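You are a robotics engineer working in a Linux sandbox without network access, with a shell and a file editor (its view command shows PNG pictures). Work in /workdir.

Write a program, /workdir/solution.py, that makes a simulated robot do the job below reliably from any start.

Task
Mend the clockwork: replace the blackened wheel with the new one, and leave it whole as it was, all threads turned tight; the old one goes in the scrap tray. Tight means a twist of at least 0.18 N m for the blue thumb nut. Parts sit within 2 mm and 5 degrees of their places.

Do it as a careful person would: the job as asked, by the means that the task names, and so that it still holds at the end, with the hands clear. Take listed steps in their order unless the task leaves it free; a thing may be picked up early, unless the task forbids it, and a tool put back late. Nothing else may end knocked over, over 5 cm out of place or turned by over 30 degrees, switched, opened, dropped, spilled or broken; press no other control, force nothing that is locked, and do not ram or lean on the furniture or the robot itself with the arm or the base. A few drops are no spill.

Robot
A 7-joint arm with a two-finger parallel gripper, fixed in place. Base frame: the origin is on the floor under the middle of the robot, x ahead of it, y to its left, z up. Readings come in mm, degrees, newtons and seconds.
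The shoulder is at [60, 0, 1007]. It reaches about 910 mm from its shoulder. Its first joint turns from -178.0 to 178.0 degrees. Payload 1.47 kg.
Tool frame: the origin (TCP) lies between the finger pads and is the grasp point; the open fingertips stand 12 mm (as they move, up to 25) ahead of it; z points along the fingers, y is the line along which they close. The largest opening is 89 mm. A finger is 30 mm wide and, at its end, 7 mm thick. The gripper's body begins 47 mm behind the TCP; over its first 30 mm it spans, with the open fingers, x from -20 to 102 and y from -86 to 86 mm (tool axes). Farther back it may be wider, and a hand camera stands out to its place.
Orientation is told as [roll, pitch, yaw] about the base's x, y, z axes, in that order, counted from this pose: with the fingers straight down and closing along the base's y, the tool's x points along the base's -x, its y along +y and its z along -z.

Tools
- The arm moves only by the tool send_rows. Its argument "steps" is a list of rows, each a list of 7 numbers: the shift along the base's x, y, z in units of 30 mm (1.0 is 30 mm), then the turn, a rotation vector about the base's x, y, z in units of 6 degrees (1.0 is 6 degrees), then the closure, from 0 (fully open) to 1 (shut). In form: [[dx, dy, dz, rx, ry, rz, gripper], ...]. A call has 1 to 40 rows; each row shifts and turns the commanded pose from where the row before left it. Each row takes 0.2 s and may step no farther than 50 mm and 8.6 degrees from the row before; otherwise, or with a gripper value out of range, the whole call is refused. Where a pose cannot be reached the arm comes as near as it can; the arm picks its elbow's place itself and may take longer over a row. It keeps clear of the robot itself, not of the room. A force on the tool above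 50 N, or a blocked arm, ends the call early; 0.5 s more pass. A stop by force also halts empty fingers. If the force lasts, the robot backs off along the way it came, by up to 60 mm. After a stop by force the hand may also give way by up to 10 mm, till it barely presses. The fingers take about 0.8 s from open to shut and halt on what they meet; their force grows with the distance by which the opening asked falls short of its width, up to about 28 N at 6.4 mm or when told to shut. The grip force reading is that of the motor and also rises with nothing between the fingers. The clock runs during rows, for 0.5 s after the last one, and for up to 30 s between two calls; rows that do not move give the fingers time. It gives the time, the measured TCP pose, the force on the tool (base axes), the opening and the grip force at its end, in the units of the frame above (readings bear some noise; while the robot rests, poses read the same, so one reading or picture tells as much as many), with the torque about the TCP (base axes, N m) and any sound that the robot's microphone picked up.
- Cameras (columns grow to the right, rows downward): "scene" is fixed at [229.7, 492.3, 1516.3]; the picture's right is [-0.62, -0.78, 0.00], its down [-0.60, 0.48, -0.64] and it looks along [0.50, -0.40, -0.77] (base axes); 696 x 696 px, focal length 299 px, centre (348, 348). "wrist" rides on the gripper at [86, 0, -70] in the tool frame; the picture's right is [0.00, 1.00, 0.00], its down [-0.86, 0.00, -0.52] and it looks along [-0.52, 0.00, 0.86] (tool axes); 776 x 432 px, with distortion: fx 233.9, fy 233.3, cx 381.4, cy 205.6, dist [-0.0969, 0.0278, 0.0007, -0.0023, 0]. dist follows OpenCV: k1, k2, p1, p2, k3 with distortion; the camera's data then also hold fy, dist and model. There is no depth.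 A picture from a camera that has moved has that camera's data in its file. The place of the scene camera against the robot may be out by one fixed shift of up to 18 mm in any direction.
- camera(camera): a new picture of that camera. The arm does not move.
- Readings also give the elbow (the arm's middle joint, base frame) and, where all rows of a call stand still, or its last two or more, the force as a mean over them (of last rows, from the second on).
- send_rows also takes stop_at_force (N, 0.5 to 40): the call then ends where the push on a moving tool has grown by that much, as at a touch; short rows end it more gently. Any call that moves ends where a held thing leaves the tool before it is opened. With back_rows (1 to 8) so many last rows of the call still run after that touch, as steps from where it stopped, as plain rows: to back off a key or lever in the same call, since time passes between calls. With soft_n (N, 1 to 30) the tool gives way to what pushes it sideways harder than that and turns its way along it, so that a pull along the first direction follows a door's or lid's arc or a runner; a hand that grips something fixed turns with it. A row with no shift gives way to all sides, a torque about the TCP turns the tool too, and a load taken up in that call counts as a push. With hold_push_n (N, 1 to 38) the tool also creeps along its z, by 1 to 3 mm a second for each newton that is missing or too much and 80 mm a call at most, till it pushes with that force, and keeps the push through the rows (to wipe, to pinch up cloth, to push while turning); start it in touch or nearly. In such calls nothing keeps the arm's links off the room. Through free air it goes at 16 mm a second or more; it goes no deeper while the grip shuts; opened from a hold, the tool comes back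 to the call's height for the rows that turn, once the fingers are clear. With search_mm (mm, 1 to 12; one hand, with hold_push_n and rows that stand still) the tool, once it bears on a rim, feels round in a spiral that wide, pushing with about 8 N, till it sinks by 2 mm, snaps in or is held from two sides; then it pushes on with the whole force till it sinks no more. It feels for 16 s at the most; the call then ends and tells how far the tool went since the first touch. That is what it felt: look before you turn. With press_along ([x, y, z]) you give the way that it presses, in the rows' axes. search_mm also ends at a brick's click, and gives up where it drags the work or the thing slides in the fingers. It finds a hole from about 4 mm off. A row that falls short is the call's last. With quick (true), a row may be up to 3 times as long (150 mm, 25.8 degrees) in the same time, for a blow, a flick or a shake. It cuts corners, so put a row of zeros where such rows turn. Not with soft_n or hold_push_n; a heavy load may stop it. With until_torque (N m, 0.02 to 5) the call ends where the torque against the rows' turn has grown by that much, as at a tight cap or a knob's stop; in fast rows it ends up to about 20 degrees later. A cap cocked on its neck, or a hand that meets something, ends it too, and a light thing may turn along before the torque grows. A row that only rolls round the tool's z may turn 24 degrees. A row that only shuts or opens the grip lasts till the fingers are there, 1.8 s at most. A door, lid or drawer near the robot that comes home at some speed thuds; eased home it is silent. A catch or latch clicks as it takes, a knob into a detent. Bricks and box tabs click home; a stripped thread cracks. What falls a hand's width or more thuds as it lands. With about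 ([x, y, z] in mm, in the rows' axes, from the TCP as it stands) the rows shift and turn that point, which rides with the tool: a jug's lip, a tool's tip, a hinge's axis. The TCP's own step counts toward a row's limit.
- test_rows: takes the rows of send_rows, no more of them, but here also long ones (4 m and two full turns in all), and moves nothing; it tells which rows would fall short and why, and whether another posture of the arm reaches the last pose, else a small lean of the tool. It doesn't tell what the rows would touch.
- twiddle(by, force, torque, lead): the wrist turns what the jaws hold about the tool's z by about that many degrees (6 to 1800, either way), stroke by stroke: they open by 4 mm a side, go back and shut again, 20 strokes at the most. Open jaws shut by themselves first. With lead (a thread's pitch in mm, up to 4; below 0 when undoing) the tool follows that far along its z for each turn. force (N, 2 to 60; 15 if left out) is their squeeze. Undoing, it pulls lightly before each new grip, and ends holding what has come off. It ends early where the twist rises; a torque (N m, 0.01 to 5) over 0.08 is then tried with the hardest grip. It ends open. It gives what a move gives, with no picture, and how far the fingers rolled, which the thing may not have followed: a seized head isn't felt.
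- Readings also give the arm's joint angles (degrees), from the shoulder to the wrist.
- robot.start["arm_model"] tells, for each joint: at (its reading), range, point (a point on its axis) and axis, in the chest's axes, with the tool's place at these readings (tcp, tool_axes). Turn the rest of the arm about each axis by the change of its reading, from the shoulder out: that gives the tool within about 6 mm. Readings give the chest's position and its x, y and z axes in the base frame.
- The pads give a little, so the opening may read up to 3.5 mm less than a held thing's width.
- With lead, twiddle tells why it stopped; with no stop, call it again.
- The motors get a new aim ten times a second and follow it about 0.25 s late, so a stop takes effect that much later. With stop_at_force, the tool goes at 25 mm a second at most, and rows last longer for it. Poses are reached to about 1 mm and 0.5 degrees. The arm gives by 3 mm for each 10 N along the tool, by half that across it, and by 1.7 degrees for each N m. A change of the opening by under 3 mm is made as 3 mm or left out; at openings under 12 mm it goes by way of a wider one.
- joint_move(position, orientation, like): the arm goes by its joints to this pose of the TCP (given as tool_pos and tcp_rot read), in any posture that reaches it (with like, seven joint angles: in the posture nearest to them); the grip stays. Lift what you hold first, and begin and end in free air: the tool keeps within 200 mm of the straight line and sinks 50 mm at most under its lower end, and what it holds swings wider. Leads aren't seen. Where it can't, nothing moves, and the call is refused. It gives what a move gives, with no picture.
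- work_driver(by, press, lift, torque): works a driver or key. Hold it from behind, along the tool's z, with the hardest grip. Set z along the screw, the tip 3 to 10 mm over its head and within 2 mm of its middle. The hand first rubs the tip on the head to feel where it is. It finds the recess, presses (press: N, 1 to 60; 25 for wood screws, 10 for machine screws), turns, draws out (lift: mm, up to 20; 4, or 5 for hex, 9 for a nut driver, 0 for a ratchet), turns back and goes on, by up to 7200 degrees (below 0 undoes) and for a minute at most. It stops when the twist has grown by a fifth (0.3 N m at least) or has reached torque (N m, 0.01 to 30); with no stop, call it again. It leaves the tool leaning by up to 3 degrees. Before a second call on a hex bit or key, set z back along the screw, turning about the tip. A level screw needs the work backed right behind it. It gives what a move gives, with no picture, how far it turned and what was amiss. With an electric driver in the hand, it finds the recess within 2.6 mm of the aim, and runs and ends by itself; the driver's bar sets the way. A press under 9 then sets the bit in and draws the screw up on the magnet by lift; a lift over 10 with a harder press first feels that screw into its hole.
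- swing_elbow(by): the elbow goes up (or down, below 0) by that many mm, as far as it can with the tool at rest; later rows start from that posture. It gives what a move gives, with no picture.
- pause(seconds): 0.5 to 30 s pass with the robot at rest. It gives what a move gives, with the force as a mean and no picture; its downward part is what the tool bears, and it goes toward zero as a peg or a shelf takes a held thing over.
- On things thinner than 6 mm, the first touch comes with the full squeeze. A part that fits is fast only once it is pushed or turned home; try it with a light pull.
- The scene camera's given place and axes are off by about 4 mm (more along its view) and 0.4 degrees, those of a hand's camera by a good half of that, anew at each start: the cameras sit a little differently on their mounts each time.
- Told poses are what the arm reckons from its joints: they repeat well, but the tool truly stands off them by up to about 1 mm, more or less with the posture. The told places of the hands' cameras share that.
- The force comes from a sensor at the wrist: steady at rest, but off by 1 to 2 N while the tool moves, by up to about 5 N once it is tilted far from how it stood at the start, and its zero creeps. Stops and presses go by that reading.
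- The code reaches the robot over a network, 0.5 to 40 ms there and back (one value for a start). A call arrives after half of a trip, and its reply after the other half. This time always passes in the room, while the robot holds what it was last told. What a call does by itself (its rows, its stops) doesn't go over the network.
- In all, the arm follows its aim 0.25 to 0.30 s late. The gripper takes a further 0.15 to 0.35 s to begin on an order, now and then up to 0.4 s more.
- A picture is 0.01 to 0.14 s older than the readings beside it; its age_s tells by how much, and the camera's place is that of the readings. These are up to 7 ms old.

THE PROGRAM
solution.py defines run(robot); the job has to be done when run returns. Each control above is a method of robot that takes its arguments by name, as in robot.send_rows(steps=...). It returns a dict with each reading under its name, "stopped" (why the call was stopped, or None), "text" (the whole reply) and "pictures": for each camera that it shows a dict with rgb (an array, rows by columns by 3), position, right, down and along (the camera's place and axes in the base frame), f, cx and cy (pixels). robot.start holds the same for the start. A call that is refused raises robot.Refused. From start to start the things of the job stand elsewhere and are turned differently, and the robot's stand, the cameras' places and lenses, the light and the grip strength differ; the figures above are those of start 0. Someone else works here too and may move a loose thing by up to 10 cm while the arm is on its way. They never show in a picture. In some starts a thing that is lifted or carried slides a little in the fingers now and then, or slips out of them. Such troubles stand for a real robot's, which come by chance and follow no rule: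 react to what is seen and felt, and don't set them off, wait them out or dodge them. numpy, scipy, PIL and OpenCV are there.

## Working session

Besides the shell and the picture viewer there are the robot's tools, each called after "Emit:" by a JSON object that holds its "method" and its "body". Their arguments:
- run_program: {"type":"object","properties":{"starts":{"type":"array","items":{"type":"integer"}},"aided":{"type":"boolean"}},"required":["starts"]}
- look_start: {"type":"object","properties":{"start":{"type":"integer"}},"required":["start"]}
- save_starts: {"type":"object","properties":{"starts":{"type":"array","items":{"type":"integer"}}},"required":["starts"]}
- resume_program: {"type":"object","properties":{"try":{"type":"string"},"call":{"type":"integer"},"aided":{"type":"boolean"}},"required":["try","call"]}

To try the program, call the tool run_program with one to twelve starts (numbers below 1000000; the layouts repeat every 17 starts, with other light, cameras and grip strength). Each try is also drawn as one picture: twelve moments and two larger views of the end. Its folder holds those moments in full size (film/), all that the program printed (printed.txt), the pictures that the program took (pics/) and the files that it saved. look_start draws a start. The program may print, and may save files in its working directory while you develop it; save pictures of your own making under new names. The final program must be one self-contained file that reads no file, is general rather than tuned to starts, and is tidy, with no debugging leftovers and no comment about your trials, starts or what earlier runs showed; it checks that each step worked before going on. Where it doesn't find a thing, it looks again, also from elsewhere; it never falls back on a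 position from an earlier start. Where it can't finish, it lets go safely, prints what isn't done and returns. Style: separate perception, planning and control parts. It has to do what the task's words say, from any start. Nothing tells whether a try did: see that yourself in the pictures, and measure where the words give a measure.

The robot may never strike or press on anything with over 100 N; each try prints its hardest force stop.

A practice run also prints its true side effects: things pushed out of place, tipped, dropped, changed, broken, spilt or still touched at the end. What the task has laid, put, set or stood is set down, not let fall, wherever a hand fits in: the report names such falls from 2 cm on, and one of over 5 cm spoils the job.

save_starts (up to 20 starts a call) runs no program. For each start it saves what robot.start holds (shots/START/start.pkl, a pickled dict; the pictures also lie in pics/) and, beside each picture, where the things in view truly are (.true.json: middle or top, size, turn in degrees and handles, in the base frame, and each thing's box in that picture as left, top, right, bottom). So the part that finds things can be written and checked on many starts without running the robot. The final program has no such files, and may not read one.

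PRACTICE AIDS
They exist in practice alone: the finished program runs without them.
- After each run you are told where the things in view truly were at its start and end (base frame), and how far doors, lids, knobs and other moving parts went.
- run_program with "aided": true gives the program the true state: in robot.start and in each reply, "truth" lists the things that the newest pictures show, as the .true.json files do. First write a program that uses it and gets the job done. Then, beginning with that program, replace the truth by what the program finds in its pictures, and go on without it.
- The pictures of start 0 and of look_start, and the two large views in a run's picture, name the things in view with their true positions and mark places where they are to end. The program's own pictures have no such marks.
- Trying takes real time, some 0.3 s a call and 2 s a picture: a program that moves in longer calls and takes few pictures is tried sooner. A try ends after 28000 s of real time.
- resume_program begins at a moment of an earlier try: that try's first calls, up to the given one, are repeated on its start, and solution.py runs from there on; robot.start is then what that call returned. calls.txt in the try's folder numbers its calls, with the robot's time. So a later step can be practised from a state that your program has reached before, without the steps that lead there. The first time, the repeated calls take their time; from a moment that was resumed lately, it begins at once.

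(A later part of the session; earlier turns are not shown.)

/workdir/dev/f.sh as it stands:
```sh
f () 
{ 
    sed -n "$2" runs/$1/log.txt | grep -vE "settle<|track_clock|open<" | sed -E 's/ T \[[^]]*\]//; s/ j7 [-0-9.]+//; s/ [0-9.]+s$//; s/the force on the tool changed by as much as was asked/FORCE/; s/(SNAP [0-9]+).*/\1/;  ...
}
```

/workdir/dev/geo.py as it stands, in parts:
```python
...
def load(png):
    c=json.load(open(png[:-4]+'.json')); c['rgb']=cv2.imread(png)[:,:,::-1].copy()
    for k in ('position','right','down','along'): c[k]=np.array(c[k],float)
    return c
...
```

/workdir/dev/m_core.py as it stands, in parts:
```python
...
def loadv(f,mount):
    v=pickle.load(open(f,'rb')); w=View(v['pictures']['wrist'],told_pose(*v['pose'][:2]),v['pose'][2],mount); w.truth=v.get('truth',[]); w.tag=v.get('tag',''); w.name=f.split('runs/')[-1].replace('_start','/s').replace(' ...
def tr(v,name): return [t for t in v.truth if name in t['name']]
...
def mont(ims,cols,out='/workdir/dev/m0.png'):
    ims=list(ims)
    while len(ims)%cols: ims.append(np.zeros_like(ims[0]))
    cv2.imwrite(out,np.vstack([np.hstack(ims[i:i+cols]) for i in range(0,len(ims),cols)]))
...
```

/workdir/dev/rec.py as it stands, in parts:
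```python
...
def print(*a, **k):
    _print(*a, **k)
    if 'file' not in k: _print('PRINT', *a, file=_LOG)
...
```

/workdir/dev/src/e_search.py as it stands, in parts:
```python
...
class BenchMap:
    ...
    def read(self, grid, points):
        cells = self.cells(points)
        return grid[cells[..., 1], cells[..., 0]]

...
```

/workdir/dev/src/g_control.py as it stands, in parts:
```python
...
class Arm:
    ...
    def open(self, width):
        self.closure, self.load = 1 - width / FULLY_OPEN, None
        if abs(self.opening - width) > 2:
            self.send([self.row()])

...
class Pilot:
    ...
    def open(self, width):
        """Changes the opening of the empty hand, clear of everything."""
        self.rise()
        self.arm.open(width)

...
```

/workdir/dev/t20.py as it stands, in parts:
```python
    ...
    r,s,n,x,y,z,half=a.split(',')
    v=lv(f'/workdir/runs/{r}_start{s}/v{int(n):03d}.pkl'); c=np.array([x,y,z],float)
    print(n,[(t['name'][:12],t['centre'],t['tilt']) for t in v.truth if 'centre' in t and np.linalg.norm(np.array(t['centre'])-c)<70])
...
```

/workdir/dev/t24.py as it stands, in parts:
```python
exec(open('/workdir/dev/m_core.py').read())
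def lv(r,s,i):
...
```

```bash
cd /workdir; for s in 141 152; do echo == $s; grep -nE "Setback|Stopped|took a twist" runs/018_start$s/log.txt runs/018_start$s/printed.txt | cut -c1-200 | head -30; done
```

```text
== 141
runs/018_start141/log.txt:283:PRINT Setback: the silver wheel slipped out of the fingers.
runs/018_start141/log.txt:340:PRINT Setback: the copper wheel slipped out of the fingers.
runs/018_start141/log.txt:658:PRINT The first thumb nut took a twist of 0.33 N m.
runs/018_start141/log.txt:698:PRINT Setback: the fingers missed the second thumb nut.
runs/018_start141/log.txt:723:PRINT Setback: the fingers met something on their way to the second thumb nut.
runs/018_start141/log.txt:748:PRINT Setback: the fingers met something on their way to the second thumb nut.
runs/018_start141/log.txt:775:PRINT Setback: the fingers met something on their way to the second thumb nut.
runs/018_start141/log.txt:801:PRINT Setback: the fingers met something on their way to the second thumb nut.
runs/018_start141/log.txt:828:PRINT Setback: the fingers met something on their way to the second thumb nut.
runs/018_start141/log.txt:855:PRINT Setback: the fingers met something on their way to the second thumb nut.
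runs/018_start141/log.txt:879:PRINT Setback: the fingers met something on their way to the second thumb nut.
runs/018_start141/log.txt:880:PRINT Stopped: too many setbacks. Not done: fit the second thumb nut; leave the clockwork in its place; see that the blackened wheel lies in the scrap tray.
runs/018_start141/printed.txt:1:Setback: the silver wheel slipped out of the fingers.
runs/018_start141/printed.txt:2:Setback: the copper wheel slipped out of the fingers.
runs/018_start141/printed.txt:3:The first thumb nut took a twist of 0.33 N m.
runs/018_start141/printed.txt:4:Setback: the fingers missed the second thumb nut.
runs/018_start141/printed.txt:5:Setback: the fingers met something on their way to the second thumb nut.
runs/018_start141/printed.txt:6:Setback: the fingers met something on their way to the second thumb nut.
runs/018_start141/printed.txt:7:Setback: the fingers met something on their way to the second thumb nut.
runs/018_start141/printed.txt:8:Setback: the fingers met something on their way to the second thumb nut.
runs/018_start141/printed.txt:9:Setback: the fingers met something on their way to the second thumb nut.
runs/018_start141/printed.txt:10:Setback: the fingers met something on their way to the second thumb nut.
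runs/018_start141/printed.txt:11:Setback: the fingers met something on their way to the second thumb nut.
runs/018_start141/printed.txt:12:Stopped: too many setbacks. Not done: fit the second thumb nut; leave the clockwork in its place; see that the blackened wheel lies in the scrap tray.
== 152
runs/018_start152/log.txt:238:PRINT Setback: the second thumb nut slipped out of the fingers.
runs/018_start152/log.txt:447:PRINT Setback: the copper wheel slipped out of the fingers.
runs/018_start152/log.txt:602:PRINT Setback: the fingers missed the first thumb nut.
runs/018_start152/log.txt:649:PRINT Setback: the first thumb nut is not where it was.
runs/018_start152/log.txt:672:PRINT Setback: the first thumb nut is not where it was.
runs/018_start152/log.txt:708:PRINT Setback: the fingers met something on their way to the first thumb nut.
runs/018_start152/log.txt:736:PRINT Setback: the fingers missed the first thumb nut.
runs/018_start152/log.txt:783:PRINT Setback: the first thumb nut is not where it was.
runs/018_start152/log.txt:808:PRINT Setback: the fingers met something on their way to the first thumb nut.
runs/018_start152/log.txt:855:PRINT Setback: the first thumb nut is not where it was.
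runs/018_start152/log.txt:856:PRINT Stopped: too many setbacks. Not done: fit the first thumb nut; fit the second thumb nut; leave the clockwork in its place; see that the blackened wheel lies in the 
runs/018_start152/printed.txt:1:Setback: the second thumb nut slipped out of the fingers.
runs/018_start152/printed.txt:2:Setback: the copper wheel slipped out of the fingers.
runs/018_start152/printed.txt:3:Setback: the fingers missed the first thumb nut.
runs/018_start152/printed.txt:4:Setback: the first thumb nut is not where it was.
runs/018_start152/printed.txt:5:Setback: the first thumb nut is not where it was.
runs/018_start152/printed.txt:6:Setback: the fingers met something on their way to the first thumb nut.
runs/018_start152/printed.txt:7:Setback: the fingers missed the first thumb nut.
runs/018_start152/printed.txt:8:Setback: the first thumb nut is not where it was.
runs/018_start152/printed.txt:9:Setback: the fingers met something on their way to the first thumb nut.
runs/018_start152/printed.txt:10:Setback: the first thumb nut is not where it was.
runs/018_start152/printed.txt:11:Stopped: too many setbacks. Not done: fit the first thumb nut; fit the second thumb nut; leave the clockwork in its place; see that the blackened wheel lies in the scr
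```

```bash
cd /workdir; sed -n 660,725p runs/018_start141/log.txt | sed -E 's/ j7 [-0-9.]+//; s/the force on the tool changed by as much as was asked/FORCE/' | cut -c1-220
```

```text
#583 feel<install<_pers t 905.9 [676.0, 163.8, 892.0] [-0.2, 0.2, -51.1] F [0.6, -1.0, -0.4] T [0.18, 0.09, 0.0] op 37.3 0.0  
#584 SNAP 54 look<check_clock<check
    track_clock [] (0.66, [708.9  98.3 779.9] y-63.0 t0.0)  0.1s
    on_its_pin ['first thumb nut'] (0.61, [676.4 162.7 844.2] y-63.0 t0.0)  ERR [-0.6 -1.3 -0.3] tilt 0 0.1s
STEP install second thumb nut
#585 test_rows can_reach<first_in_reach<pick_up every row is in reach
#586 feel<rise<travel t 907.3 [676.5, 163.8, 896.2] [-0.1, 0.2, -51.1] F [0.7, -0.9, -0.5] T [0.16, 0.09, -0.01] op 36.8 0.0  
#587 test_rows can_reach<travel<approach every row is in reach
#588 move<travel<approach t 909.2 [630.4, 354.7, 896.2] [0.2, 8.0, -36.4] F [0.8, -0.8, 0.0] T [0.14, 0.12, 0.01] op 37.3 0.0  
#589 feel<approach<pick_up t 912.6 [630.3, 354.6, 829.1] [0.2, 8.0, -36.4] F [0.7, -1.3, -0.3] T [0.22, 0.11, 0.0] op 36.8 0.0  
#590 SNAP 55 look<check<pick_up
    confirm ['second thumb nut'] (0.78, [627.8 357.3 780. ] y-66.3 t0.0)  ERR [-1.2 -0.7  0.5] tilt 0 0.1s
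#591 feel<grip<pick_up t 914.6 [630.7, 355.2, 808.2] [-0.2, 7.8, -36.5] F [0.6, -1.1, -0.5] T [0.2, 0.09, 0.0] op 36.8 0.0  
#592 shut<grip<pick_up t 915.8 [630.7, 355.2, 808.4] [-0.2, 7.8, -36.5] F [0.51, -1.04, -0.22] T [0.18, 0.11, 0.01] op 26.0 28.2  
#593 feel<rise<travel t 920.1 [631.3, 355.8, 898.7] [-0.1, 7.7, -36.5] F [0.4, -1.0, -0.8] T [0.18, 0.08, 0.0] op 26.0 27.8  
#594 test_rows can_reach<travel<approach every row is in reach
#595 move<travel<approach t 926.5 [720.4, 30.7, 898.7] [0.1, 8.2, -11.9] F [0.6, -0.8, 0.0] T [0.15, 0.09, 0.0] op 26.0 27.9  
#596 feel<approach<insert t 928.0 [735.0, 32.4, 894.9] [-0.1, 7.8, -11.9] F [0.5, -1.0, -0.7] T [0.18, 0.09, 0.0] op 26.0 28.2  
#597 SNAP 56 look<check_clock<insert
    track_clock [] (0.69, [708.7  98.8 780.2] y-63.0 t0.0)  0.1s
    in_hand ['second thumb nut'] (0.35, [731.5  32.4 866.5] y-41.9 t0.2)  HELD [-0.4 -0.7 28.6] y-149.8 t172.0 slant 8.0 ERR [ 0.5 -0.6 -0. ] tilt 0 0.1s
#598 feel<insert<install t 929.2 [735.1, 33.4, 893.5] [0.0, 7.7, -11.9] F [0.4, -0.8, -0.6] T [0.16, 0.06, 0.0] op 26.0 27.9  
#599 settle<insert<install t 930.0 [736.1, 33.4, 892.3] [0.0, 7.7, -12.4] F [0.5, -1.0, -0.7] T [0.16, 0.09, 0.0] op 26.0 28.3  
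#600 settle<insert<install t 930.7 [735.8, 33.3, 891.0] [-0.1, 7.7, -12.4] F [0.6, -1.0, -0.8] T [0.17, 0.1, 0.0] op 26.0 28.0  
#601 settle<insert<install t 931.5 [736.9, 32.9, 889.9] [0.0, 7.6, -12.4] F [0.4, -1.0, -0.7] T [0.16, 0.06, -0.01] op 26.0 27.5  
#602 settle<insert<install t 932.2 [736.9, 33.0, 890.0] [0.0, 7.6, -12.4] F [0.6, -1.0, -0.6] T [0.17, 0.09, -0.01] op 26.0 27.9  
#603 settle<insert<install t 933.0 [736.8, 33.0, 889.7] [0.0, 7.7, -12.4] F [0.3, -0.8, -0.7] T [0.14, 0.05, 0.0] op 26.0 28.1  
#604 feel<insert<install t 935.7 [737.4, 33.9, 883.3] [0.2, 7.8, -12.0] F [0.5, -1.0, -0.1] T [0.16, 0.11, 0.0] op 26.0 27.8 row 9: FORCE 
#605 SNAP 57 look<is_down_to<insert
    in_hand ['second thumb nut'] (0.31, [733.9  33.9 854.9] y-42.0 t0.3)  HELD [-0.4 -0.9 28.6] y-149.8 t172.0 slant 8.0 ERR [-0.2 -1.1  0.4] tilt 1 0.2s
#606 feel_for_hole<insert<install t 941.4 [734.0, 33.5, 876.8] [0.4, 7.8, -12.0] F [-1.35, -1.0, 6.01] T [0.17, 0.08, 0.0] op 26.0 28.5 row 10: it sank and bears again, or is held from two sides 
    went [-3.7, -0.4, -6.4]
#607 open<regrip<screw_down t 942.6 [733.9, 33.5, 876.7] [0.4, 7.8, -12.0] F [0.3, -1.04, -0.16] T [0.19, 0.06, 0.0] op 36.8 0.1  
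#608 roll<regrip<screw_down t 943.3 [734.0, 33.5, 876.8] [0.4, 7.8, -12.0] F [0.5, -1.1, -0.7] T [0.18, 0.1, 0.0] op 36.8 0.0  
#609 settle<regrip<screw_down t 944.3 [739.9, 34.5, 875.7] [0.2, 1.7, -12.0] F [0.7, -0.9, -0.6] T [0.16, 0.1, 0.01] op 36.8 0.2  
#610 settle<regrip<screw_down t 945.0 [741.5, 34.4, 875.8] [0.0, 0.2, -12.2] F [0.4, -1.0, -0.2] T [0.17, 0.07, 0.0] op 36.8 0.1  
#611 shut<regrip<screw_down t 946.6 [741.2, 35.9, 875.0] [0.0, 0.2, -12.2] F [0.81, 0.0, -0.46] T [0.2, 0.04, 0.0] op 5.5 27.1  
#612 open<shut<regrip t 947.7 [741.0, 34.5, 875.0] [0.0, 0.2, -12.2] F [0.48, -0.5, -0.42] T [0.18, 0.07, 0.01] op 36.8 0.1  
PRINT Setback: the fingers missed the second thumb nut.
#613 wait<_pers t 949.2 [741.0, 34.6, 875.0] [0.0, 0.2, -12.2] F [0.37, -1.09, -0.34] T [0.19, 0.05, 0.01] op 36.8 0.1  
#614 feel<rise<open t 950.6 [741.1, 34.2, 895.0] [0.1, 0.2, -12.2] F [0.4, -0.9, -0.8] T [0.15, 0.06, 0.0] op 36.8 0.1  
#615 open<open<views_from t 952.0 [741.0, 34.0, 894.8] [0.0, 0.2, -12.2] F [0.35, -1.02, -0.43] T [0.17, 0.06, 0.01] op 88.8 0.0  
#616 test_rows can_reach<travel<views_from every row is in reach
#617 move<travel<views_from t 954.9 [686.9, -64.8, 905.3] [0.2, 0.1, -67.1] F [0.4, -0.9, -0.4] T [0.17, 0.06, 0.0] op 88.8 0.1  
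#618 SNAP 58 look<views_from<look_near
#619 test_rows can_reach<travel<views_from every row is in reach
#620 move<travel<views_from t 957.1 [732.7, 53.1, 904.8] [-0.4, -0.2, -67.1] F [0.5, -0.8, -0.4] T [0.14, 0.09, 0.0] op 88.8 0.0  
#621 SNAP 59 look<views_from<look_near
#622 test_rows can_reach<travel<views_from every row is in reach
#623 move<travel<views_from t 959.0 [757.3, 4.9, 904.9] [0.3, 0.0, -67.1] F [0.4, -1.1, -0.5] T [0.19, 0.07, 0.01] op 88.8 0.0  
#624 SNAP 60 look<views_from<look_near
    track_clock [] (0.76, [709.   98.8 779.9] y-63.1 t0.0)  0.2s
    on_its_pin ['second thumb nut'] (-0.02, [741.5  34.5 845.1] y-63.1 t0.0)  ERR [16.5  3.5 33.6] tilt 90 0.2s
    search ['second thumb nut'] ((0.54, [729.5  33.8 818.1] y34.7 t90.2), (0.53, [716.3  25.8 818.1] y-130.6 t90.2), (0.43, [738.9 150.6 815.1] y-0.3 t8.1), (0.43, [774.1  78.5 806.3] y-0.2 t8.3), (0.40, [737.8 149.2 830
#625 open<open<pick_up t 972.3 [757.2, 4.9, 905.0] [0.3, 0.0, -67.1] F [0.41, -1.02, -0.49] T [0.16, 0.08, 0.01] op 36.8 0.0  
#626 test_rows can_reach<first_in_reach<pick_up every row is in reach
#627 test_rows can_reach<travel<approach every row is in reach
#628 move<travel<approach t 975.5 [715.3, 23.9, 899.4] [0.0, 40.1, -148.8] F [0.0, -1.1, 0.0] T [0.14, 0.01, 0.04] op 36.8 0.1  
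#629 feel<approach<pick_up t 977.5 [715.3, 26.1, 867.6] [-0.1, 39.9, -148.2] F [0.1, -0.8, -0.2] T [0.12, 0.01, 0.03] op 36.8 0.2  
#630 SNAP 61 look<check<pick_up
    confirm ['second thumb nut'] (0.48, [729.7  33.9 817.8] y-149.0 t89.3)  ERR [-0.8 -0.6 -0.1] tilt 90 0.1s
#631 settle<grip<pick_up t 978.4 [715.3, 24.8, 867.9] [-0.1, 40.0, -148.7] F [0.1, -1.0, -0.2] T [0.15, 0.01, 0.05] op 36.8 0.0  
#632 feel<grip<pick_up t 980.0 [715.1, 24.6, 858.5] [-0.2, 40.0, -148.8] F [-0.7, -1.4, 0.3] T [0.14, 0.02, 0.06] op 36.8 0.1 row 5: FORCE 
PRINT Setback: the fingers met something on their way to the second thumb nut.
#633 wait<_pers t 981.5 [715.3, 24.9, 858.8] [-0.1, 40.0, -148.7] F [-0.3, -1.16, -0.06] T [0.14, 0.02, 0.05] op 36.8 0.3  
#634 feel<rise<open t 983.6 [715.1, 25.3, 898.1] [-0.1, 39.9, -148.7] F [0.2, -0.9, -0.4] T [0.14, -0.01, 0.04] op 36.8 0.0  
```

```bash
cd /workdir; sed -n 566,612p runs/018_start152/log.txt | sed -E 's/ j7 [-0-9.]+//; s/the force on the tool changed by as much as was asked/FORCE/' | cut -c1-220
```

```text
#492 test_rows can_reach<travel<approach every row is in reach
#493 move<travel<approach t 762.2 [550.5, 443.6, 895.3] [-0.2, 0.0, -32.2] F [0.6, 0.0, 0.3] T [0.0, 0.08, -0.01] op 36.8 0.1  
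#494 feel<approach<pick_up t 766.4 [547.7, 444.4, 826.2] [-0.2, 0.0, -32.2] F [0.6, 0.2, 0.2] T [-0.03, 0.08, 0.0] op 36.8 0.2  
#495 SNAP 55 look<check<pick_up
    confirm ['first thumb nut'] (0.75, [549.2 444.1 780. ] y-47.4 t0.0)  ERR [1.2 0.1 0.5] tilt 0 0.1s
#496 settle<grip<pick_up t 767.2 [549.0, 443.9, 826.3] [-0.2, 0.0, -32.7] F [0.4, 0.1, 0.3] T [-0.02, 0.06, 0.0] op 36.8 0.0  
#497 feel<grip<pick_up t 768.8 [549.8, 443.8, 806.1] [0.4, 0.1, -32.2] F [0.6, 0.2, 0.2] T [-0.03, 0.08, 0.0] op 36.8 0.2  
#498 settle<grip<pick_up t 769.5 [548.5, 443.8, 807.2] [0.1, -0.4, -32.2] F [0.5, 0.1, 0.5] T [-0.02, 0.06, 0.0] op 36.8 0.2  
#499 settle<grip<pick_up t 770.2 [549.9, 444.1, 807.5] [-0.3, 0.0, -32.7] F [0.5, 0.1, 0.6] T [-0.03, 0.06, 0.01] op 36.8 0.2  
#500 settle<grip<pick_up t 771.0 [549.0, 444.2, 806.9] [0.1, 0.4, -32.2] F [0.7, 0.1, 0.4] T [-0.03, 0.08, 0.01] op 36.8 0.0  
#501 settle<grip<pick_up t 771.8 [548.6, 444.5, 806.4] [0.1, -0.4, -32.7] F [0.6, 0.1, 0.0] T [-0.02, 0.08, 0.01] op 36.8 0.0  
#502 settle<grip<pick_up t 772.5 [549.2, 443.9, 807.1] [0.1, 0.4, -32.2] F [0.4, 0.3, 0.2] T [-0.04, 0.06, 0.01] op 36.8 0.2  
#503 shut<grip<pick_up t 773.9 [549.1, 444.0, 807.2] [0.1, 0.4, -32.2] F [0.48, 0.12, 0.26] T [0.0, 0.05, 0.01] op 26.0 28.1  
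#504 feel<rise<travel t 778.2 [549.1, 443.8, 896.0] [-0.2, 0.0, -32.2] F [0.6, 0.1, -0.4] T [-0.02, 0.08, 0.01] op 26.0 27.8  
#505 test_rows can_reach<travel<approach every row is in reach
#506 move<travel<approach t 783.6 [597.1, 165.2, 898.1] [0.2, 0.2, 2.0] F [0.5, 0.0, -0.1] T [0.0, 0.07, 0.01] op 26.0 28.1  
#507 feel<approach<insert t 784.4 [597.7, 164.2, 894.8] [0.2, 0.2, 2.0] F [0.4, 0.3, -0.3] T [-0.05, 0.05, 0.0] op 26.0 27.5  
#508 SNAP 56 look<check_clock<insert
    track_clock [] (0.67, [666.5 144.3 781.1] y-15.8 t0.0)  0.1s
    in_hand ['first thumb nut'] (0.33, [597.6 164.2 867.6] y-13.0 t0.3)  HELD [-0.  -0.1 27.2] y-165.0 t180.0 slant -0.0 ERR [0.7 0.2 0.1] tilt 0 0.2s
#509 feel<insert<install t 785.8 [597.2, 164.0, 886.5] [-0.2, -0.3, 2.0] F [0.6, 0.2, -0.2] T [-0.03, 0.07, 0.01] op 26.0 28.1  
#510 settle<insert<install t 786.6 [597.3, 164.0, 888.4] [-0.3, 0.1, 2.0] F [0.7, 0.3, 0.2] T [-0.04, 0.08, 0.02] op 26.0 28.5  
#511 settle<insert<install t 787.3 [597.1, 164.1, 886.8] [0.3, -0.2, 2.0] F [0.4, 0.3, -0.3] T [-0.05, 0.06, 0.0] op 26.0 27.6  
#512 settle<insert<install t 788.1 [597.4, 164.6, 887.5] [-0.4, 0.1, 2.0] F [0.4, 0.0, -0.2] T [0.0, 0.05, 0.01] op 26.0 28.1  
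#513 settle<insert<install t 788.8 [597.4, 164.5, 887.3] [0.1, 0.2, 2.0] F [0.3, 0.0, -0.3] T [-0.01, 0.03, 0.01] op 26.0 27.8  
#514 settle<insert<install t 789.6 [596.5, 162.8, 887.7] [0.3, -0.2, 2.5] F [0.5, 0.0, -0.3] T [0.0, 0.05, 0.01] op 26.0 27.9  
#515 feel<insert<install t 791.6 [597.7, 164.6, 879.8] [-0.2, 0.0, 2.1] F [2.0, 2.0, -0.1] T [0.01, 0.06, 0.02] op 25.6 27.8 row 7: FORCE 
#516 open<regrip<screw_down t 792.8 [597.0, 164.2, 880.9] [-0.3, 0.0, 2.0] F [0.6, 0.38, 0.28] T [-0.01, 0.05, 0.0] op 36.8 0.1  
#517 roll<regrip<screw_down t 793.5 [597.0, 164.3, 880.9] [-0.3, 0.0, 2.1] F [0.46, 0.1, 0.15] T [0.0, 0.05, 0.01] op 36.8 0.0  
#518 shut<regrip<screw_down t 794.7 [597.1, 164.4, 881.0] [-0.3, 0.0, 2.1] F [0.53, 0.21, 0.23] T [0.02, 0.05, 0.01] op 24.8 27.9  
#519 screw_down<install<_pers t 795.4 [597.2, 164.4, 881.0] [-0.3, -0.1, 2.0] F [-0.1, -0.2, 2.4] T [-0.01, 0.04, 0.0] op 24.8 27.6  
#520 roll<screw_down<install t 797.6 [596.8, 161.7, 879.6] [0.0, -0.3, -142.4] F [-2.2, -3.5, 2.6] T [-0.1, 0.14, 0.01] op 24.8 28.4  
#521 open<regrip<screw_down t 799.1 [596.3, 162.0, 879.4] [-0.1, -0.3, -142.5] F [0.44, 0.03, 0.15] T [-0.01, 0.08, 0.0] op 36.8 0.1  
#522 roll<regrip<screw_down t 801.1 [596.9, 164.4, 879.3] [-0.2, 0.0, 2.6] F [0.5, 0.2, 0.3] T [-0.03, 0.05, 0.01] op 36.8 0.0  
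#523 shut<regrip<screw_down t 802.4 [597.2, 163.9, 879.3] [-0.2, 0.0, 2.4] F [0.54, 0.2, 0.49] T [-0.02, 0.04, 0.01] op 0.0 22.9  
#524 open<shut<regrip t 803.8 [597.2, 164.0, 879.3] [-0.2, 0.0, 2.4] F [0.51, 0.09, 0.39] T [-0.05, 0.04, 0.01] op 36.8 0.1  
PRINT Setback: the fingers missed the first thumb nut.
#525 wait<_pers t 805.3 [597.2, 164.0, 879.3] [-0.2, 0.0, 2.4] F [0.42, 0.18, 0.09] T [-0.04, 0.05, 0.01] op 36.8 0.1  
#526 feel<rise<open t 806.7 [597.3, 164.1, 894.4] [-0.2, 0.0, 2.4] F [0.3, 0.2, 0.1] T [-0.02, 0.03, 0.0] op 36.8 0.1  
#527 open<open<views_from t 808.2 [597.3, 164.1, 894.3] [-0.2, 0.0, 2.4] F [0.44, 0.17, 0.05] T [-0.02, 0.06, 0.0] op 88.8 0.0  
#528 test_rows can_reach<travel<views_from every row is in reach
#529 move<travel<views_from t 811.2 [567.3, 54.4, 903.6] [0.4, 0.0, -53.0] F [0.4, 0.0, 0.2] T [-0.02, 0.04, 0.01] op 88.8 0.0  
#530 SNAP 57 look<views_from<look_near
#531 test_rows can_reach<travel<views_from every row is in reach
#532 move<travel<views_from t 812.6 [585.5, 179.1, 905.4] [-0.1, 0.0, -53.1] F [0.6, -0.2, 0.5] T [0.01, 0.05, 0.01] op 88.8 0.1  
#533 SNAP 58 look<views_from<look_near
#534 test_rows can_reach<travel<views_from every row is in reach
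```

```bash
cd /workdir; for s in 137 138 139 144 145 149 151 141 152; do echo == $s; awk '/STEP install (first|second)/{f=1;n=0} f&&/feel<insert|feel_for_hole|screw_down<install|roll<screw_down/{n++; if(n<=6) print}' runs/018_start$s/log.txt | sed -E 's/ j7 [-0-9.]+//; s/the force on the tool changed by as much as was asked/FORCE/; s/<[a-z_<]+ t / t /; s/ T \[[^]]*\]//' | grep -v "feel t.*op 2[0-9.]* 2[0-9.]* *$" | cut -c1-130; done; ls runs/018_start152 | grep -v pkl; ls runs/018_start152/film
```

```text
== 137
#421 feel t 671.5 [596.5, 154.6, 877.3] [0.0, -0.1, 1.0] F [-0.8, 0.0, -0.1] op 25.2 27.6 row 8: FORCE 
#425 roll t 677.0 [597.4, 154.9, 876.9] [-0.1, 0.1, -142.7] F [1.5, 1.4, -0.3] op 25.2 27.7  
#430 roll t 684.5 [598.2, 155.3, 877.4] [-0.2, 0.6, -143.4] F [5.7, 1.6, -0.4] op 24.8 27.6  
#435 roll t 692.3 [597.9, 155.4, 876.8] [-0.1, 0.3, -143.3] F [3.9, 1.3, -0.2] op 24.8 28.0  
#439 roll t 699.3 [597.9, 155.3, 876.2] [-0.1, 0.2, -142.8] F [3.2, 1.8, -0.2] op 25.2 27.6  
#524 feel t 821.6 [738.1, 132.7, 878.2] [0.0, 0.2, -3.8] F [-0.8, 0.4, 0.1] op 24.8 28.3 row 7: FORCE 
#528 screw_down t 825.7 [738.5, 132.6, 878.0] [-0.1, 0.2, -3.7] F [-0.8, 0.2, 0.1] op 24.8 27.8  
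#529 roll t 827.6 [739.8, 132.9, 877.3] [0.1, 0.3, -148.2] F [2.6, 0.8, 1.1] op 24.8 27.8  
#534 roll t 835.6 [739.9, 132.9, 876.6] [-0.1, 0.3, -148.0] F [4.5, 0.9, 0.1] op 24.8 28.4  
#538 roll t 843.1 [739.9, 133.0, 875.3] [-0.1, 0.1, -147.7] F [3.6, 1.2, -0.1] op 24.8 28.1  
== 138
#440 feel t 723.5 [611.7, 125.5, 877.9] [-0.1, 0.2, -2.2] F [0.0, 0.6, 0.6] op 25.2 27.6 row 8: FORCE 
#445 screw_down t 728.2 [610.3, 125.3, 878.1] [0.5, 0.1, -2.2] F [0.5, 3.3, 2.0] op 25.2 28.3  
#446 roll t 730.4 [612.4, 125.6, 877.6] [0.1, 0.4, -145.8] F [4.3, 4.5, 0.3] op 24.8 28.1  
#450 roll t 737.0 [612.7, 126.1, 876.5] [0.2, 0.6, -146.6] F [7.4, 5.2, 0.4] op 24.8 27.6  
#454 roll t 743.9 [612.7, 125.9, 875.1] [0.2, 0.4, -146.3] F [6.2, 4.3, 0.5] op 24.8 27.8  
#538 feel t 874.1 [740.0, 62.1, 878.1] [-0.3, -0.3, -9.6] F [0.0, 1.0, 0.6] op 25.6 27.4 row 8: FORCE 
#542 screw_down t 878.3 [740.1, 62.0, 878.2] [-0.2, -0.3, -10.0] F [0.7, 3.0, 1.2] op 25.6 27.9  
#543 roll t 880.5 [741.3, 62.2, 877.9] [-0.1, -0.1, -154.2] F [4.1, 3.1, -0.2] op 25.6 27.8  
#547 screw_down t 885.9 [740.1, 61.8, 876.7] [0.1, -0.3, -9.3] F [1.0, 3.2, 1.3] op 25.6 27.8  
#548 roll t 888.0 [740.9, 61.7, 876.4] [-0.1, 0.3, -153.6] F [3.1, 3.5, 0.2] op 25.6 27.9  
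== 139
#441 feel t 675.8 [501.7, 29.5, 879.4] [-0.1, -0.2, -11.1] F [-1.1, 0.2, 0.4] op 24.8 28.1 row 7: FORCE 
#447 screw_down t 681.3 [501.6, 29.9, 878.5] [0.1, 0.1, -11.1] F [-2.5, -2.1, 2.5] op 24.8 27.7  
#448 roll t 683.5 [502.0, 30.0, 878.1] [0.2, 0.2, -155.1] F [-2.4, -2.9, 3.2] op 24.8 27.8  
#452 screw_down t 688.7 [501.7, 29.8, 876.8] [-0.2, 0.0, -11.2] F [-2.3, -2.0, 2.8] op 24.8 27.7  
#453 roll t 690.4 [501.9, 29.8, 876.4] [0.0, 0.0, -155.5] F [-2.2, -2.6, 2.8] op 24.8 27.5  
#546 feel t 828.5 [642.2, -3.9, 882.1] [-0.1, 0.0, -15.0] F [-1.6, 0.2, 0.3] op 24.8 28.0 row 5: FORCE 
#548 feel_for_hole t 836.3 [641.6, -3.7, 879.8] [-0.2, -1.3, -15.7] F [-2.13, -0.66, 7.92] op 24.8 28.4 row 10: it sank and bears 
#553 screw_down t 840.8 [642.6, -3.8, 878.4] [0.0, -0.2, -15.3] F [-2.4, -2.1, 2.4] op 24.8 28.0  
#554 roll t 843.4 [641.3, -3.9, 878.1] [0.0, -0.3, -159.4] F [-6.0, -2.6, 3.7] op 24.8 28.0  
#558 screw_down t 849.1 [642.8, -3.9, 876.5] [-0.2, -0.4, -15.2] F [-2.7, -2.0, 2.4] op 24.8 27.9  
== 144
#438 feel t 678.6 [577.0, 154.9, 880.5] [-0.1, 0.2, 2.0] F [-0.6, 0.1, -0.1] op 25.6 27.7 row 7: FORCE 
#443 screw_down t 683.2 [577.5, 154.9, 879.6] [0.2, -0.2, 1.9] F [1.4, -1.9, 1.7] op 25.6 28.4  
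#444 roll t 685.4 [576.2, 154.8, 878.9] [0.2, -0.4, -142.0] F [-2.2, -2.8, 2.8] op 25.6 28.1  
#448 screw_down t 690.3 [577.2, 155.0, 878.1] [0.2, -0.2, 1.7] F [-1.0, -1.1, 2.1] op 25.6 28.3  
#449 roll t 692.5 [576.8, 155.0, 877.7] [0.1, -0.2, -142.6] F [-2.1, -1.3, 2.7] op 25.6 27.9  
#549 feel t 835.9 [687.8, 63.7, 877.7] [0.0, -0.1, -9.5] F [-0.4, 0.3, 0.0] op 24.8 28.3 row 7: FORCE 
#554 screw_down t 840.5 [688.9, 63.4, 877.5] [-0.1, 0.0, -9.0] F [-3.4, -2.7, 1.9] op 24.8 28.5  
#555 roll t 843.7 [687.2, 63.1, 877.2] [-0.1, -0.2, -153.1] F [-6.5, -2.8, 3.4] op 24.8 27.6  
#559 roll t 850.4 [687.4, 63.4, 876.1] [-0.2, -0.1, -153.0] F [-6.9, -1.7, 1.7] op 24.8 28.0  
#563 roll t 856.7 [687.6, 63.2, 875.6] [-0.1, -0.2, -153.3] F [-6.8, -1.7, 1.1] op 24.8 27.8  
== 145
#460 feel t 755.4 [594.8, -43.7, 877.5] [-0.2, 0.1, -19.4] F [-0.3, -0.2, -0.4] op 26.0 27.9 row 7: FORCE 
#464 screw_down t 759.3 [594.9, -43.7, 877.6] [-0.2, 0.1, -20.0] F [-1.5, -0.1, 2.1] op 25.6 27.8  
#465 roll t 761.5 [596.8, -43.8, 877.1] [0.0, 0.4, -164.0] F [4.9, -0.8, 0.2] op 25.6 28.5  
#470 roll t 769.9 [596.0, -44.1, 877.1] [-0.1, 0.0, -163.7] F [2.3, -0.7, -0.3] op 25.6 27.7  
#474 roll t 776.2 [596.5, -43.8, 876.3] [0.0, 0.0, -163.8] F [2.5, -0.3, -0.3] op 26.0 27.6  
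#561 feel t 904.0 [738.5, -54.7, 877.8] [0.2, -0.1, -19.8] F [-0.3, -0.3, -0.1] op 26.0 28.1 row 7: FORCE 
#565 screw_down t 908.1 [738.5, -54.7, 877.8] [0.2, -0.1, -19.5] F [-1.6, -0.2, 1.7] op 26.0 28.4  
#566 roll t 910.6 [740.2, -54.6, 877.3] [0.1, 0.3, -163.7] F [4.8, -0.5, 0.1] op 26.0 27.8  
#570 roll t 917.3 [740.3, -54.5, 875.7] [0.2, 0.3, -163.3] F [5.2, -0.6, -0.3] op 26.0 27.7  
#574 roll t 924.4 [740.0, -54.6, 875.5] [0.2, 0.2, -163.5] F [6.4, -0.7, -0.4] op 26.0 28.0  
== 149
#445 feel t 697.7 [618.4, 88.0, 877.9] [0.1, 0.4, -5.8] F [-0.4, -0.2, -0.5] op 25.7 28.1 row 7: FORCE 
#451 roll t 704.4 [619.6, 88.5, 877.6] [0.1, -0.1, -150.3] F [2.3, -1.8, -0.6] op 25.7 27.8  
#455 roll t 710.6 [618.6, 88.1, 876.6] [0.1, -0.4, -149.6] F [-0.2, -3.2, -0.3] op 25.7 28.1  
#459 roll t 717.2 [618.4, 88.0, 876.2] [0.1, -0.2, -150.0] F [0.7, -3.9, -0.3] op 25.7 27.9  
#463 roll t 724.3 [619.0, 88.1, 876.0] [0.1, -0.1, -149.9] F [1.3, -2.0, 1.2] op 25.1 28.1  
#546 feel t 844.8 [749.5, 26.6, 878.1] [-0.1, 0.4, -12.9] F [-0.6, 0.3, -0.1] op 24.8 28.8 row 7: FORCE 
#551 screw_down t 849.6 [749.0, 26.7, 878.2] [-0.1, 0.1, -12.6] F [-0.6, -2.8, 0.7] op 24.8 27.7  
#552 roll t 852.2 [748.2, 26.5, 877.9] [0.0, -0.3, -156.6] F [-4.2, -3.5, 2.2] op 24.8 27.6  
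#556 screw_down t 857.6 [749.0, 26.7, 876.8] [-0.3, -0.1, -12.3] F [-0.5, -3.1, 0.4] op 24.8 27.9  
#557 roll t 859.8 [748.7, 26.6, 876.4] [0.0, -0.3, -156.8] F [-3.8, -3.0, 2.7] op 24.8 27.7  
== 151
#576 feel t 913.1 [620.2, 72.7, 877.9] [0.1, 0.5, -7.4] F [0.1, 0.7, 0.1] op 25.0 27.7 row 8: FORCE 
#581 screw_down t 917.7 [619.9, 73.0, 877.7] [0.1, -0.2, -7.5] F [-0.6, -1.3, 0.1] op 25.0 27.6  
#582 roll t 920.0 [620.4, 73.2, 877.2] [0.1, -0.2, -151.7] F [-2.1, -2.1, 1.2] op 25.0 27.9  
#586 roll t 926.9 [620.3, 73.1, 876.2] [0.0, -0.3, -151.6] F [-0.8, -1.9, 0.0] op 25.0 27.7  
#590 roll t 933.3 [619.6, 72.9, 875.6] [0.0, -0.2, -151.9] F [-2.5, -3.1, 0.9] op 25.0 27.9  
#692 feel t 1075.2 [756.3, 27.4, 878.0] [-0.2, 0.1, -12.6] F [-0.1, 1.0, -0.1] op 25.3 27.9 row 7: FORCE 
#697 screw_down t 1080.0 [757.2, 27.2, 878.9] [0.1, -0.2, -12.7] F [-1.2, -1.0, 2.2] op 25.3 27.6  
#698 roll t 1082.1 [757.3, 27.6, 878.4] [0.2, -0.3, -156.5] F [0.3, -1.8, 2.0] op 25.0 27.9  
#703 screw_down t 1088.5 [757.6, 27.3, 878.2] [-0.1, 0.0, -12.8] F [-0.1, -1.7, 1.1] op 25.0 28.0  
#704 roll t 1090.7 [756.5, 27.3, 877.7] [0.0, -0.4, -156.8] F [-6.1, -2.0, 3.5] op 25.0 27.5  
== 141
#505 feel t 787.7 [676.4, 164.4, 878.7] [-0.2, -0.1, -0.4] F [0.7, -0.8, -0.3] op 24.8 27.7 row 7: FORCE 
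#510 screw_down t 792.6 [675.9, 164.4, 878.7] [0.2, -0.1, 0.3] F [0.4, 1.6, 1.8] op 24.8 27.8  
#511 roll t 794.4 [677.5, 164.9, 878.1] [0.0, 0.2, -144.1] F [3.2, 3.1, 1.9] op 24.8 28.1  
#515 roll t 801.8 [677.6, 164.8, 875.7] [0.1, 0.1, -143.8] F [4.1, 2.8, -0.3] op 24.8 27.7  
#519 roll t 808.6 [677.2, 164.5, 875.3] [0.0, 0.0, -144.0] F [3.9, 3.5, -0.2] op 24.8 27.7  
#604 feel t 935.7 [737.4, 33.9, 883.3] [0.2, 7.8, -12.0] F [0.5, -1.0, -0.1] op 26.0 27.8 row 9: FORCE 
#606 feel_for_hole t 941.4 [734.0, 33.5, 876.8] [0.4, 7.8, -12.0] F [-1.35, -1.0, 6.01] op 26.0 28.5 row 10: it sank and bears aga
== 152
#515 feel t 791.6 [597.7, 164.6, 879.8] [-0.2, 0.0, 2.1] F [2.0, 2.0, -0.1] op 25.6 27.8 row 7: FORCE 
#519 screw_down t 795.4 [597.2, 164.4, 881.0] [-0.3, -0.1, 2.0] F [-0.1, -0.2, 2.4] op 24.8 27.6  
#520 roll t 797.6 [596.8, 161.7, 879.6] [0.0, -0.3, -142.4] F [-2.2, -3.5, 2.6] op 24.8 28.4  
calls.txt
film
film.png
log.txt
pics
printed.txt
solution.py
00_0s.png
01_69s.png
02_127s.png
03_160s.png
04_200s.png
05_280s.png
06_346s.png
07_484s.png
08_600s.png
09_754s.png
10_1034s.png
11_1131s.png
```

```bash
cd /workdir
grep -nE "Setback|Stopped" runs/018_start142/log.txt | cut -c1-120; n=$(grep -n "bridge slipped" runs/018_start142/log.txt | head -1 | cut -d: -f1); . dev/f.sh; f 018_start142 "$((n-8)),$((n+50))p" 200
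```

```text
440:PRINT Setback: the bridge slipped out of the fingers.
465:PRINT Setback: the fingers met something on their way to the bridge.
491:PRINT Setback: the fingers met something on their way to the bridge.
516:PRINT Setback: the fingers met something on their way to the bridge.
540:PRINT Setback: the fingers met something on their way to the bridge.
573:PRINT Setback: something is in the hand's way.
597:PRINT Setback: the fingers met something on their way to the bridge.
622:PRINT Setback: the fingers met something on their way to the bridge.
623:PRINT Stopped: too many setbacks. Not done: fit the bridge; fit the first thumb nut; fit the second thumb nut; leave
#377 feel<approach [667.6, 307.5, 822.3] [0.0, -0.1, -29.6] F [-0.3, -0.3, 0.1] op 28.4 0.1  
#378 SNAP 39
    confirm ['bridge'] (0.66, [668.4 308.1 780. ] y-29.5 t0.0)  ERR [1.4 0.1 0. ] tilt 0
#381 feel<grip [668.7, 308.0, 806.0] [0.0, -0.1, -29.6] F [-0.2, 0.1, 0.0] op 28.4 0.1  
#382 shut<grip [668.5, 308.1, 806.0] [-0.1, 0.5, -29.6] F [-0.02, -0.28, 0.07] op 16.0 28.2  
#383 feel<rise [669.0, 308.1, 894.3] [0.1, 0.4, -29.6] F [0.1, -0.5, 0.4] op 0.0 22.5 row 19: the held thing left the tool 
PRINT Setback: the bridge slipped out of the fingers.
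#384 wait [668.6, 308.1, 894.1] [0.0, 0.4, -29.6] F [-0.05, -0.3, -0.21] op 0.0 22.6  
#387 test_rows can_reach<travel<views_from every row is in reach
#388 move<travel [657.8, 195.1, 904.8] [0.1, -0.1, -43.1] F [0.0, 0.2, -0.2] op 88.8 0.0  
#389 SNAP 40
#390 test_rows can_reach<travel<views_from every row is in reach
#391 move<travel [655.5, 321.1, 906.4] [0.0, -0.1, -43.1] F [-0.1, -0.3, 0.0] op 88.8 0.0  
#392 SNAP 41
#393 test_rows can_reach<travel<views_from every row is in reach
#394 move<travel [694.4, 288.1, 904.3] [0.0, -0.1, -43.1] F [0.1, -0.1, 0.0] op 88.8 0.1  
#395 SNAP 42
    on_its_pin ['bridge'] (0.10, [600.4 172.7 846.5] y-93.9 t0.0) 
    search ['bridge'] ((0.72, [649.8 279.4 778.9] y159.6 t3.4), (0.31, [625.1 288.4 778.5] y159.6 t2.2)
#397 test_rows can_reach<first_in_reach<pick_up every row is in reach
#398 test_rows can_reach<travel<approach every row is in reach
#399 move<travel [645.2, 276.8, 897.6] [0.3, 15.9, -20.3] F [-1.0, 0.5, 0.1] op 28.0 0.0  
#400 feel<approach [651.3, 279.7, 825.7] [-0.2, 16.0, -20.5] F [-1.2, 1.6, -0.1] op 28.0 0.0  
#401 SNAP 43
    confirm ['bridge'] (0.65, [649.8 279.4 780. ] y-20.6 t0.0) 
#403 feel<grip [651.0, 279.6, 823.2] [-0.2, 16.0, -20.5] F [-0.5, 1.9, 0.8] op 28.0 0.0 row 3: FORCE 
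PRINT Setback: the fingers met something on their way to the bridge.
#404 wait [650.8, 279.3, 823.2] [-0.1, 16.0, -20.4] F [0.02, 2.57, 0.05] op 27.6 0.1  
#405 feel<rise [646.8, 276.9, 898.2] [-0.1, 16.4, -20.6] F [-0.8, 0.2, 0.0] op 28.4 0.1  
#407 test_rows can_reach<travel<views_from every row is in reach
#408 move<travel [635.7, 165.1, 904.5] [0.1, 0.2, -44.6] F [-0.5, 0.4, 0.2] op 88.8 0.1  
#409 SNAP 44
#410 test_rows can_reach<travel<views_from every row is in reach
#411 move<travel [635.4, 295.1, 905.1] [-0.1, -0.4, -44.6] F [0.1, -0.2, -0.1] op 88.8 0.0  
#412 SNAP 45
#413 test_rows can_reach<travel<views_from every row is in reach
#414 move<travel [703.3, 268.3, 905.5] [-0.1, 0.0, -45.0] F [0.1, -0.1, -0.4] op 88.8 0.0  
#415 SNAP 46
    on_its_pin ['bridge'] (0.07, [600.5 173.7 837.9] y-93.6 t0.0) 
    search ['bridge'] ((0.70, [649.7 279.5 780.3] y159.5 t2.7), (0.33, [635.1 284.7 780.6] y159.3 t1.5)
#417 test_rows can_reach<first_in_reach<pick_up every row is in reach
#418 test_rows can_reach<travel<approach every row is in reach
#419 move<travel [647.2, 279.9, 895.8] [0.1, -8.2, -20.4] F [0.7, -0.6, -0.2] op 27.6 0.0  
#420 feel<approach [645.1, 282.3, 823.6] [0.1, -8.1, -20.3] F [-0.4, 1.2, -0.3] op 27.6 0.0  
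#421 SNAP 47
    confirm ['bridge'] (0.63, [650.1 279.2 780. ] y-20.7 t0.0) 
#424 feel<grip [647.2, 279.8, 823.3] [-0.1, -8.0, -20.8] F [0.2, 1.4, -0.3] op 27.6 0.0 row 3: FORCE 
```

```bash
cd /workdir; cat > dev/t25.py <<'E'
# whole pictures: cols run,start,n ...
exec(open('/workdir/dev/m_core.py').read())
ims=[]
for a in sys.argv[2:]:
    r,s,n=a.split(',')
    v=pickle.load(open(f'/workdir/runs/{r}_start{s}/v{int(n):03d}.pkl','rb'))
    im=v['pictures']['wrist']['rgb'][:,:,::-1].copy(); cv2.putText(im,a,(4,14),0,0.5,(0,255,0),1); ims.append(im)
    print(a,[(t['name'][:14],t.get('centre',t.get('top')),t.get('tilt')) for t in v.get('truth',[])])
mont(ims,int(sys.argv[1]))
E
python dev/t25.py 2 018,142,40 018,142,41 018,142,42 018,142,43
```

```text
018,142,40 []
018,142,41 []
018,142,42 []
018,142,43 []
```

View /workdir/dev/m0.png

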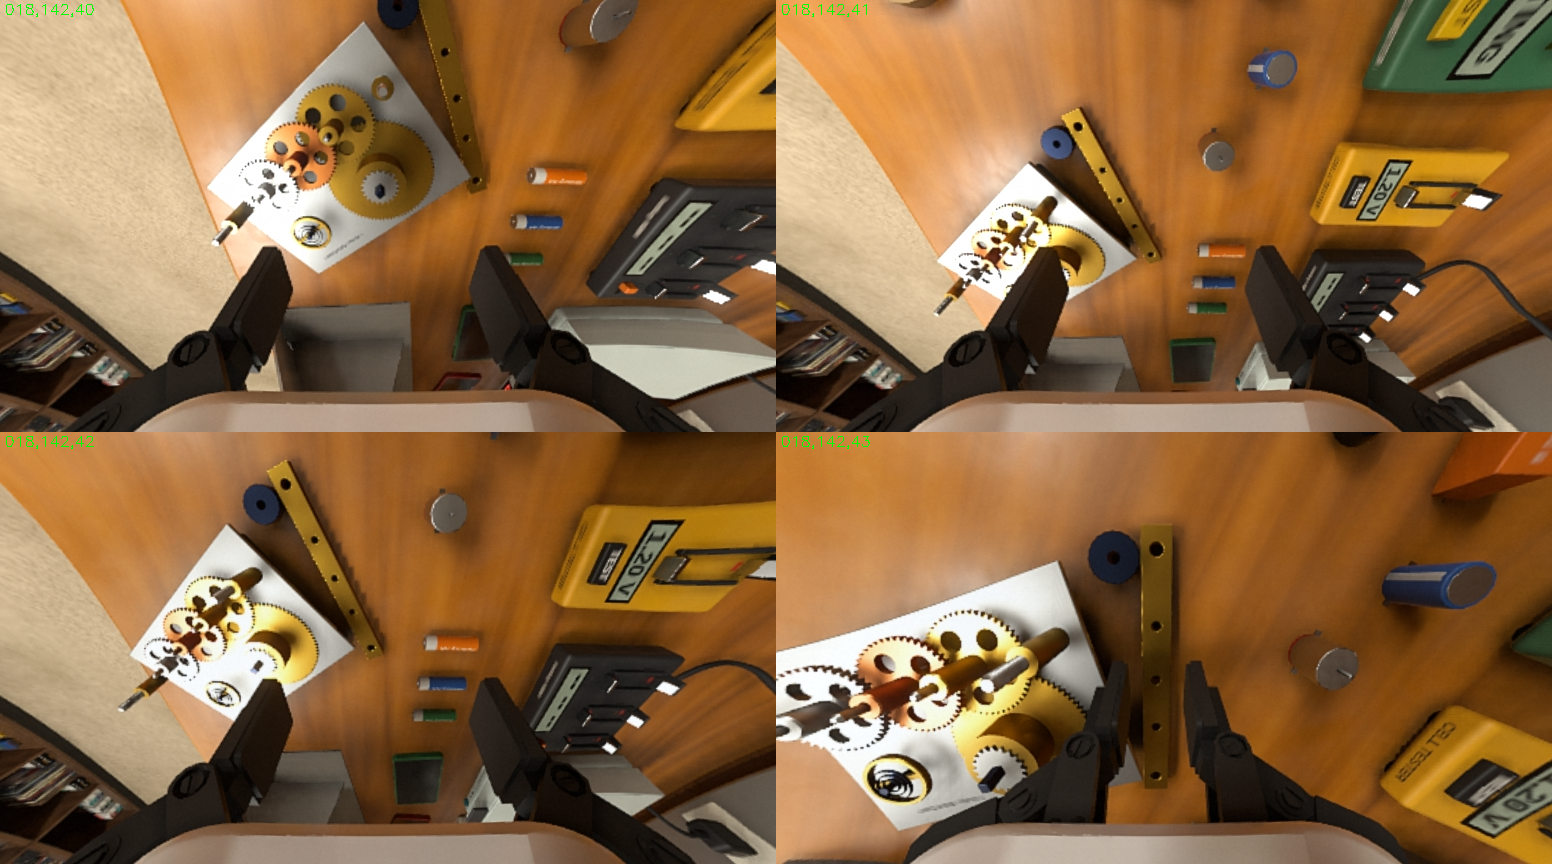

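```bash
cd /workdir; . dev/f.sh; n=$(grep -n "silver wheel slipped" runs/018_start147/log.txt | head -1 | cut -d: -f1); sed -n "$((n-3)),$((n+90))p" runs/018_start147/log.txt | grep -E "SNAP|search|PRINT|confirm|on_its|feel<grip|left the" | cut -c1-330;  n=$(grep -n "bridge slipped" runs/018_start148/log.txt | head -1 | cut -d: -f1); sed -n "$((n-3)),$((n+30))p" runs/018_start148/log.txt | grep -E "SNAP|search|PRINT|confirm|on_its|feel<grip|left the" | cut -c1-330
```

```text
#356 move<travel<approach t 565.6 [631.5, 131.3, 916.8] [0.1, -0.3, -38.7] F [-0.3, -0.8, -0.4] T [0.12, -0.08, -0.01] op 0.0 22.5 j7 -119.2 row 6: the held thing left the tool 
PRINT Setback: the silver wheel slipped out of the fingers.
#362 SNAP 38 look<views_from<look_near
#365 SNAP 39 look<views_from<look_near
#368 SNAP 40 look<views_from<look_near
    on_its_pin ['silver wheel'] (0.01, [687.3 -60.  811.9] y-11.7 t0.0)  ERR [  78.3 -158.    30.9] tilt 146 0.8s
    search ['silver wheel'] ((0.54, [614.3 105.5 807.7] y39.9 t146.4), (0.24, [604.2 108.9 810. ] y49.3 t144.7), (0.26, [648.1  15.9 835. ] y22.7 t148.6), (0.16, [584.5  65.5 786. ] y-162.9 t58.1), (0.25, [609.8  86.8 782.3] y129.9 t46.5), (0.21, [651.6  -3.5 814.3] y164.1 t66.3))  21.2s
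#371 SNAP 41 look<views_from<look_near
#374 SNAP 42 look<views_from<look_near
#377 SNAP 43 look<views_from<look_near
    on_its_pin ['silver wheel'] (0.00, [687.1 -59.9 805.8] y21.6 t0.0)  ERR [  78.1 -157.9   24.8] tilt 146 0.6s
    search ['silver wheel'] ((0.55, [614.  105.4 808.3] y39.6 t147.3), (0.30, [600.4  89.4 785.2] y116.4 t50.2), (0.20, [715.4 -28.1 809.4] y88.6 t151.1), (0.26, [708.9 -21.4 816.9] y92.0 t149.9), (0.24, [726.9 -11.3 819. ] y-4.1 t146.3), (0.22, [727.9 -15.  816.5] y-154.0 t60.9))  16.3s
#383 SNAP 44 look<check<pick_up
    confirm ['silver wheel'] (0.42, [614.3 106.  808.3] y21.4 t145.9)  ERR [ 1.   0.7 -0.1] tilt 146 0.1s
#384 feel<grip<pick_up t 631.0 [605.8, 92.6, 810.4] [-0.2, -27.7, 59.2] F [0.6, 0.7, -0.3] T [0.03, -0.06, 0.03] op 52.8 0.0 j7 83.8  
#396 SNAP 45 look<set_down<park
#404 SNAP 46 look<views_from<look_near
#407 SNAP 47 look<views_from<look_near
#410 SNAP 48 look<views_from<look_near
    search ['silver wheel'] ((0.19, [570.   79.  807.7] y96.9 t152.3), (0.19, [586.2  69.  787.3] y-148.9 t60.9), (0.18, [577.6  87.7 808.6] y-17.8 t145.8), (0.17, [571.7  85.1 810.9] y140.3 t175.3), (0.15, [573.9  87.8 778.7] y15.7 t7.9), (0.28, [458.8 180.5 788. ] y156.2 t44.5))  11.8s
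#413 SNAP 49 look<views_from<find
#416 SNAP 50 look<views_from<find
#419 SNAP 51 look<views_from<find
    search ['silver wheel'] ((0.48, [908.8 269.  807.9] y-40.0 t142.8), (0.23, [719.3 -28.8 780.3] y1.2 t15.3), (0.23, [731.3 235.3 789.9] y-78.0 t67.9), (0.22, [731.9 -22.6 806.8] y-5.7 t138.5), (0.25, [730.5 -31.  788.3] y-137.0 t53.3), (0.27, [729.8 -30.8 790.5] y148.8 t55.7))  41.3s
#422 SNAP 52 look<views_from<look_near
#425 SNAP 53 look<views_from<look_near
#430 SNAP 54 look<views_from<look_near
    search ['silver wheel'] ((0.35, [1003.4  234.7  818. ] y-9.6 t146.8), (0.23, [842.6 229.5 807.4] y109.1 t153.1), (0.25, [834.8 235.3 813.1] y96.7 t146.6), (0.20, [868.5 208.6 787.7] y-161.8 t53.0), (0.22, [846.7 231.1 813.3] y109.5 t141.6), (0.21, [839.6 232.1 789.5] y38.9 t3.6))  7.8s
#433 SNAP 55 look<views_from<look_near
#433 move<travel<approach t 703.5 [683.5, 143.2, 896.4] [0.1, -0.1, -36.4] F [0.5, 0.6, 0.0] T [-0.08, 0.06, 0.0] op 0.0 19.9 j7 -121.4 row 20: the held thing left the tool 
PRINT Setback: the bridge slipped out of the fingers.
#439 SNAP 48 look<views_from<look_near
#442 SNAP 49 look<views_from<look_near
#445 SNAP 50 look<views_from<look_near
    on_its_pin ['bridge'] (0.11, [684.8 140.5 848.1] y-37.0 t0.0)  ERR [  1.8 -30.5  30.1] tilt 15 0.5s
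    search ['bridge'] ((0.24, [693.6 162.  806.3] y150.3 t6.4), (0.22, [654.4 125.8 819.5] y143.3 t1.0), (0.18, [815.4  23.7 818.4] y19.3 t1.6), (0.17, [663.  117.6 806.7] y149.1 t2.0), (0.19, [765.6 216.3 774.9] y143.2 t2.5))  8.4s
#448 SNAP 51 look<views_from<find
#451 SNAP 52 look<views_from<find
#454 SNAP 53 look<views_from<find
    search ['bridge'] ((0.37, [648.7 628.3 780.7] y134.7 t5.8), (0.32, [519.9 528.1 779.9] y135.5 t10.4), (0.28, [878.5 -47.9 782.1] y28.6 t2.1), (0.29, [854.  -47.7 782.3] y22.9 t1.8), (0.31, [ 845.5 -135.7  777.5] y121.1 t1.2))  15.3s
#457 SNAP 54 look<views_from<look_near
```

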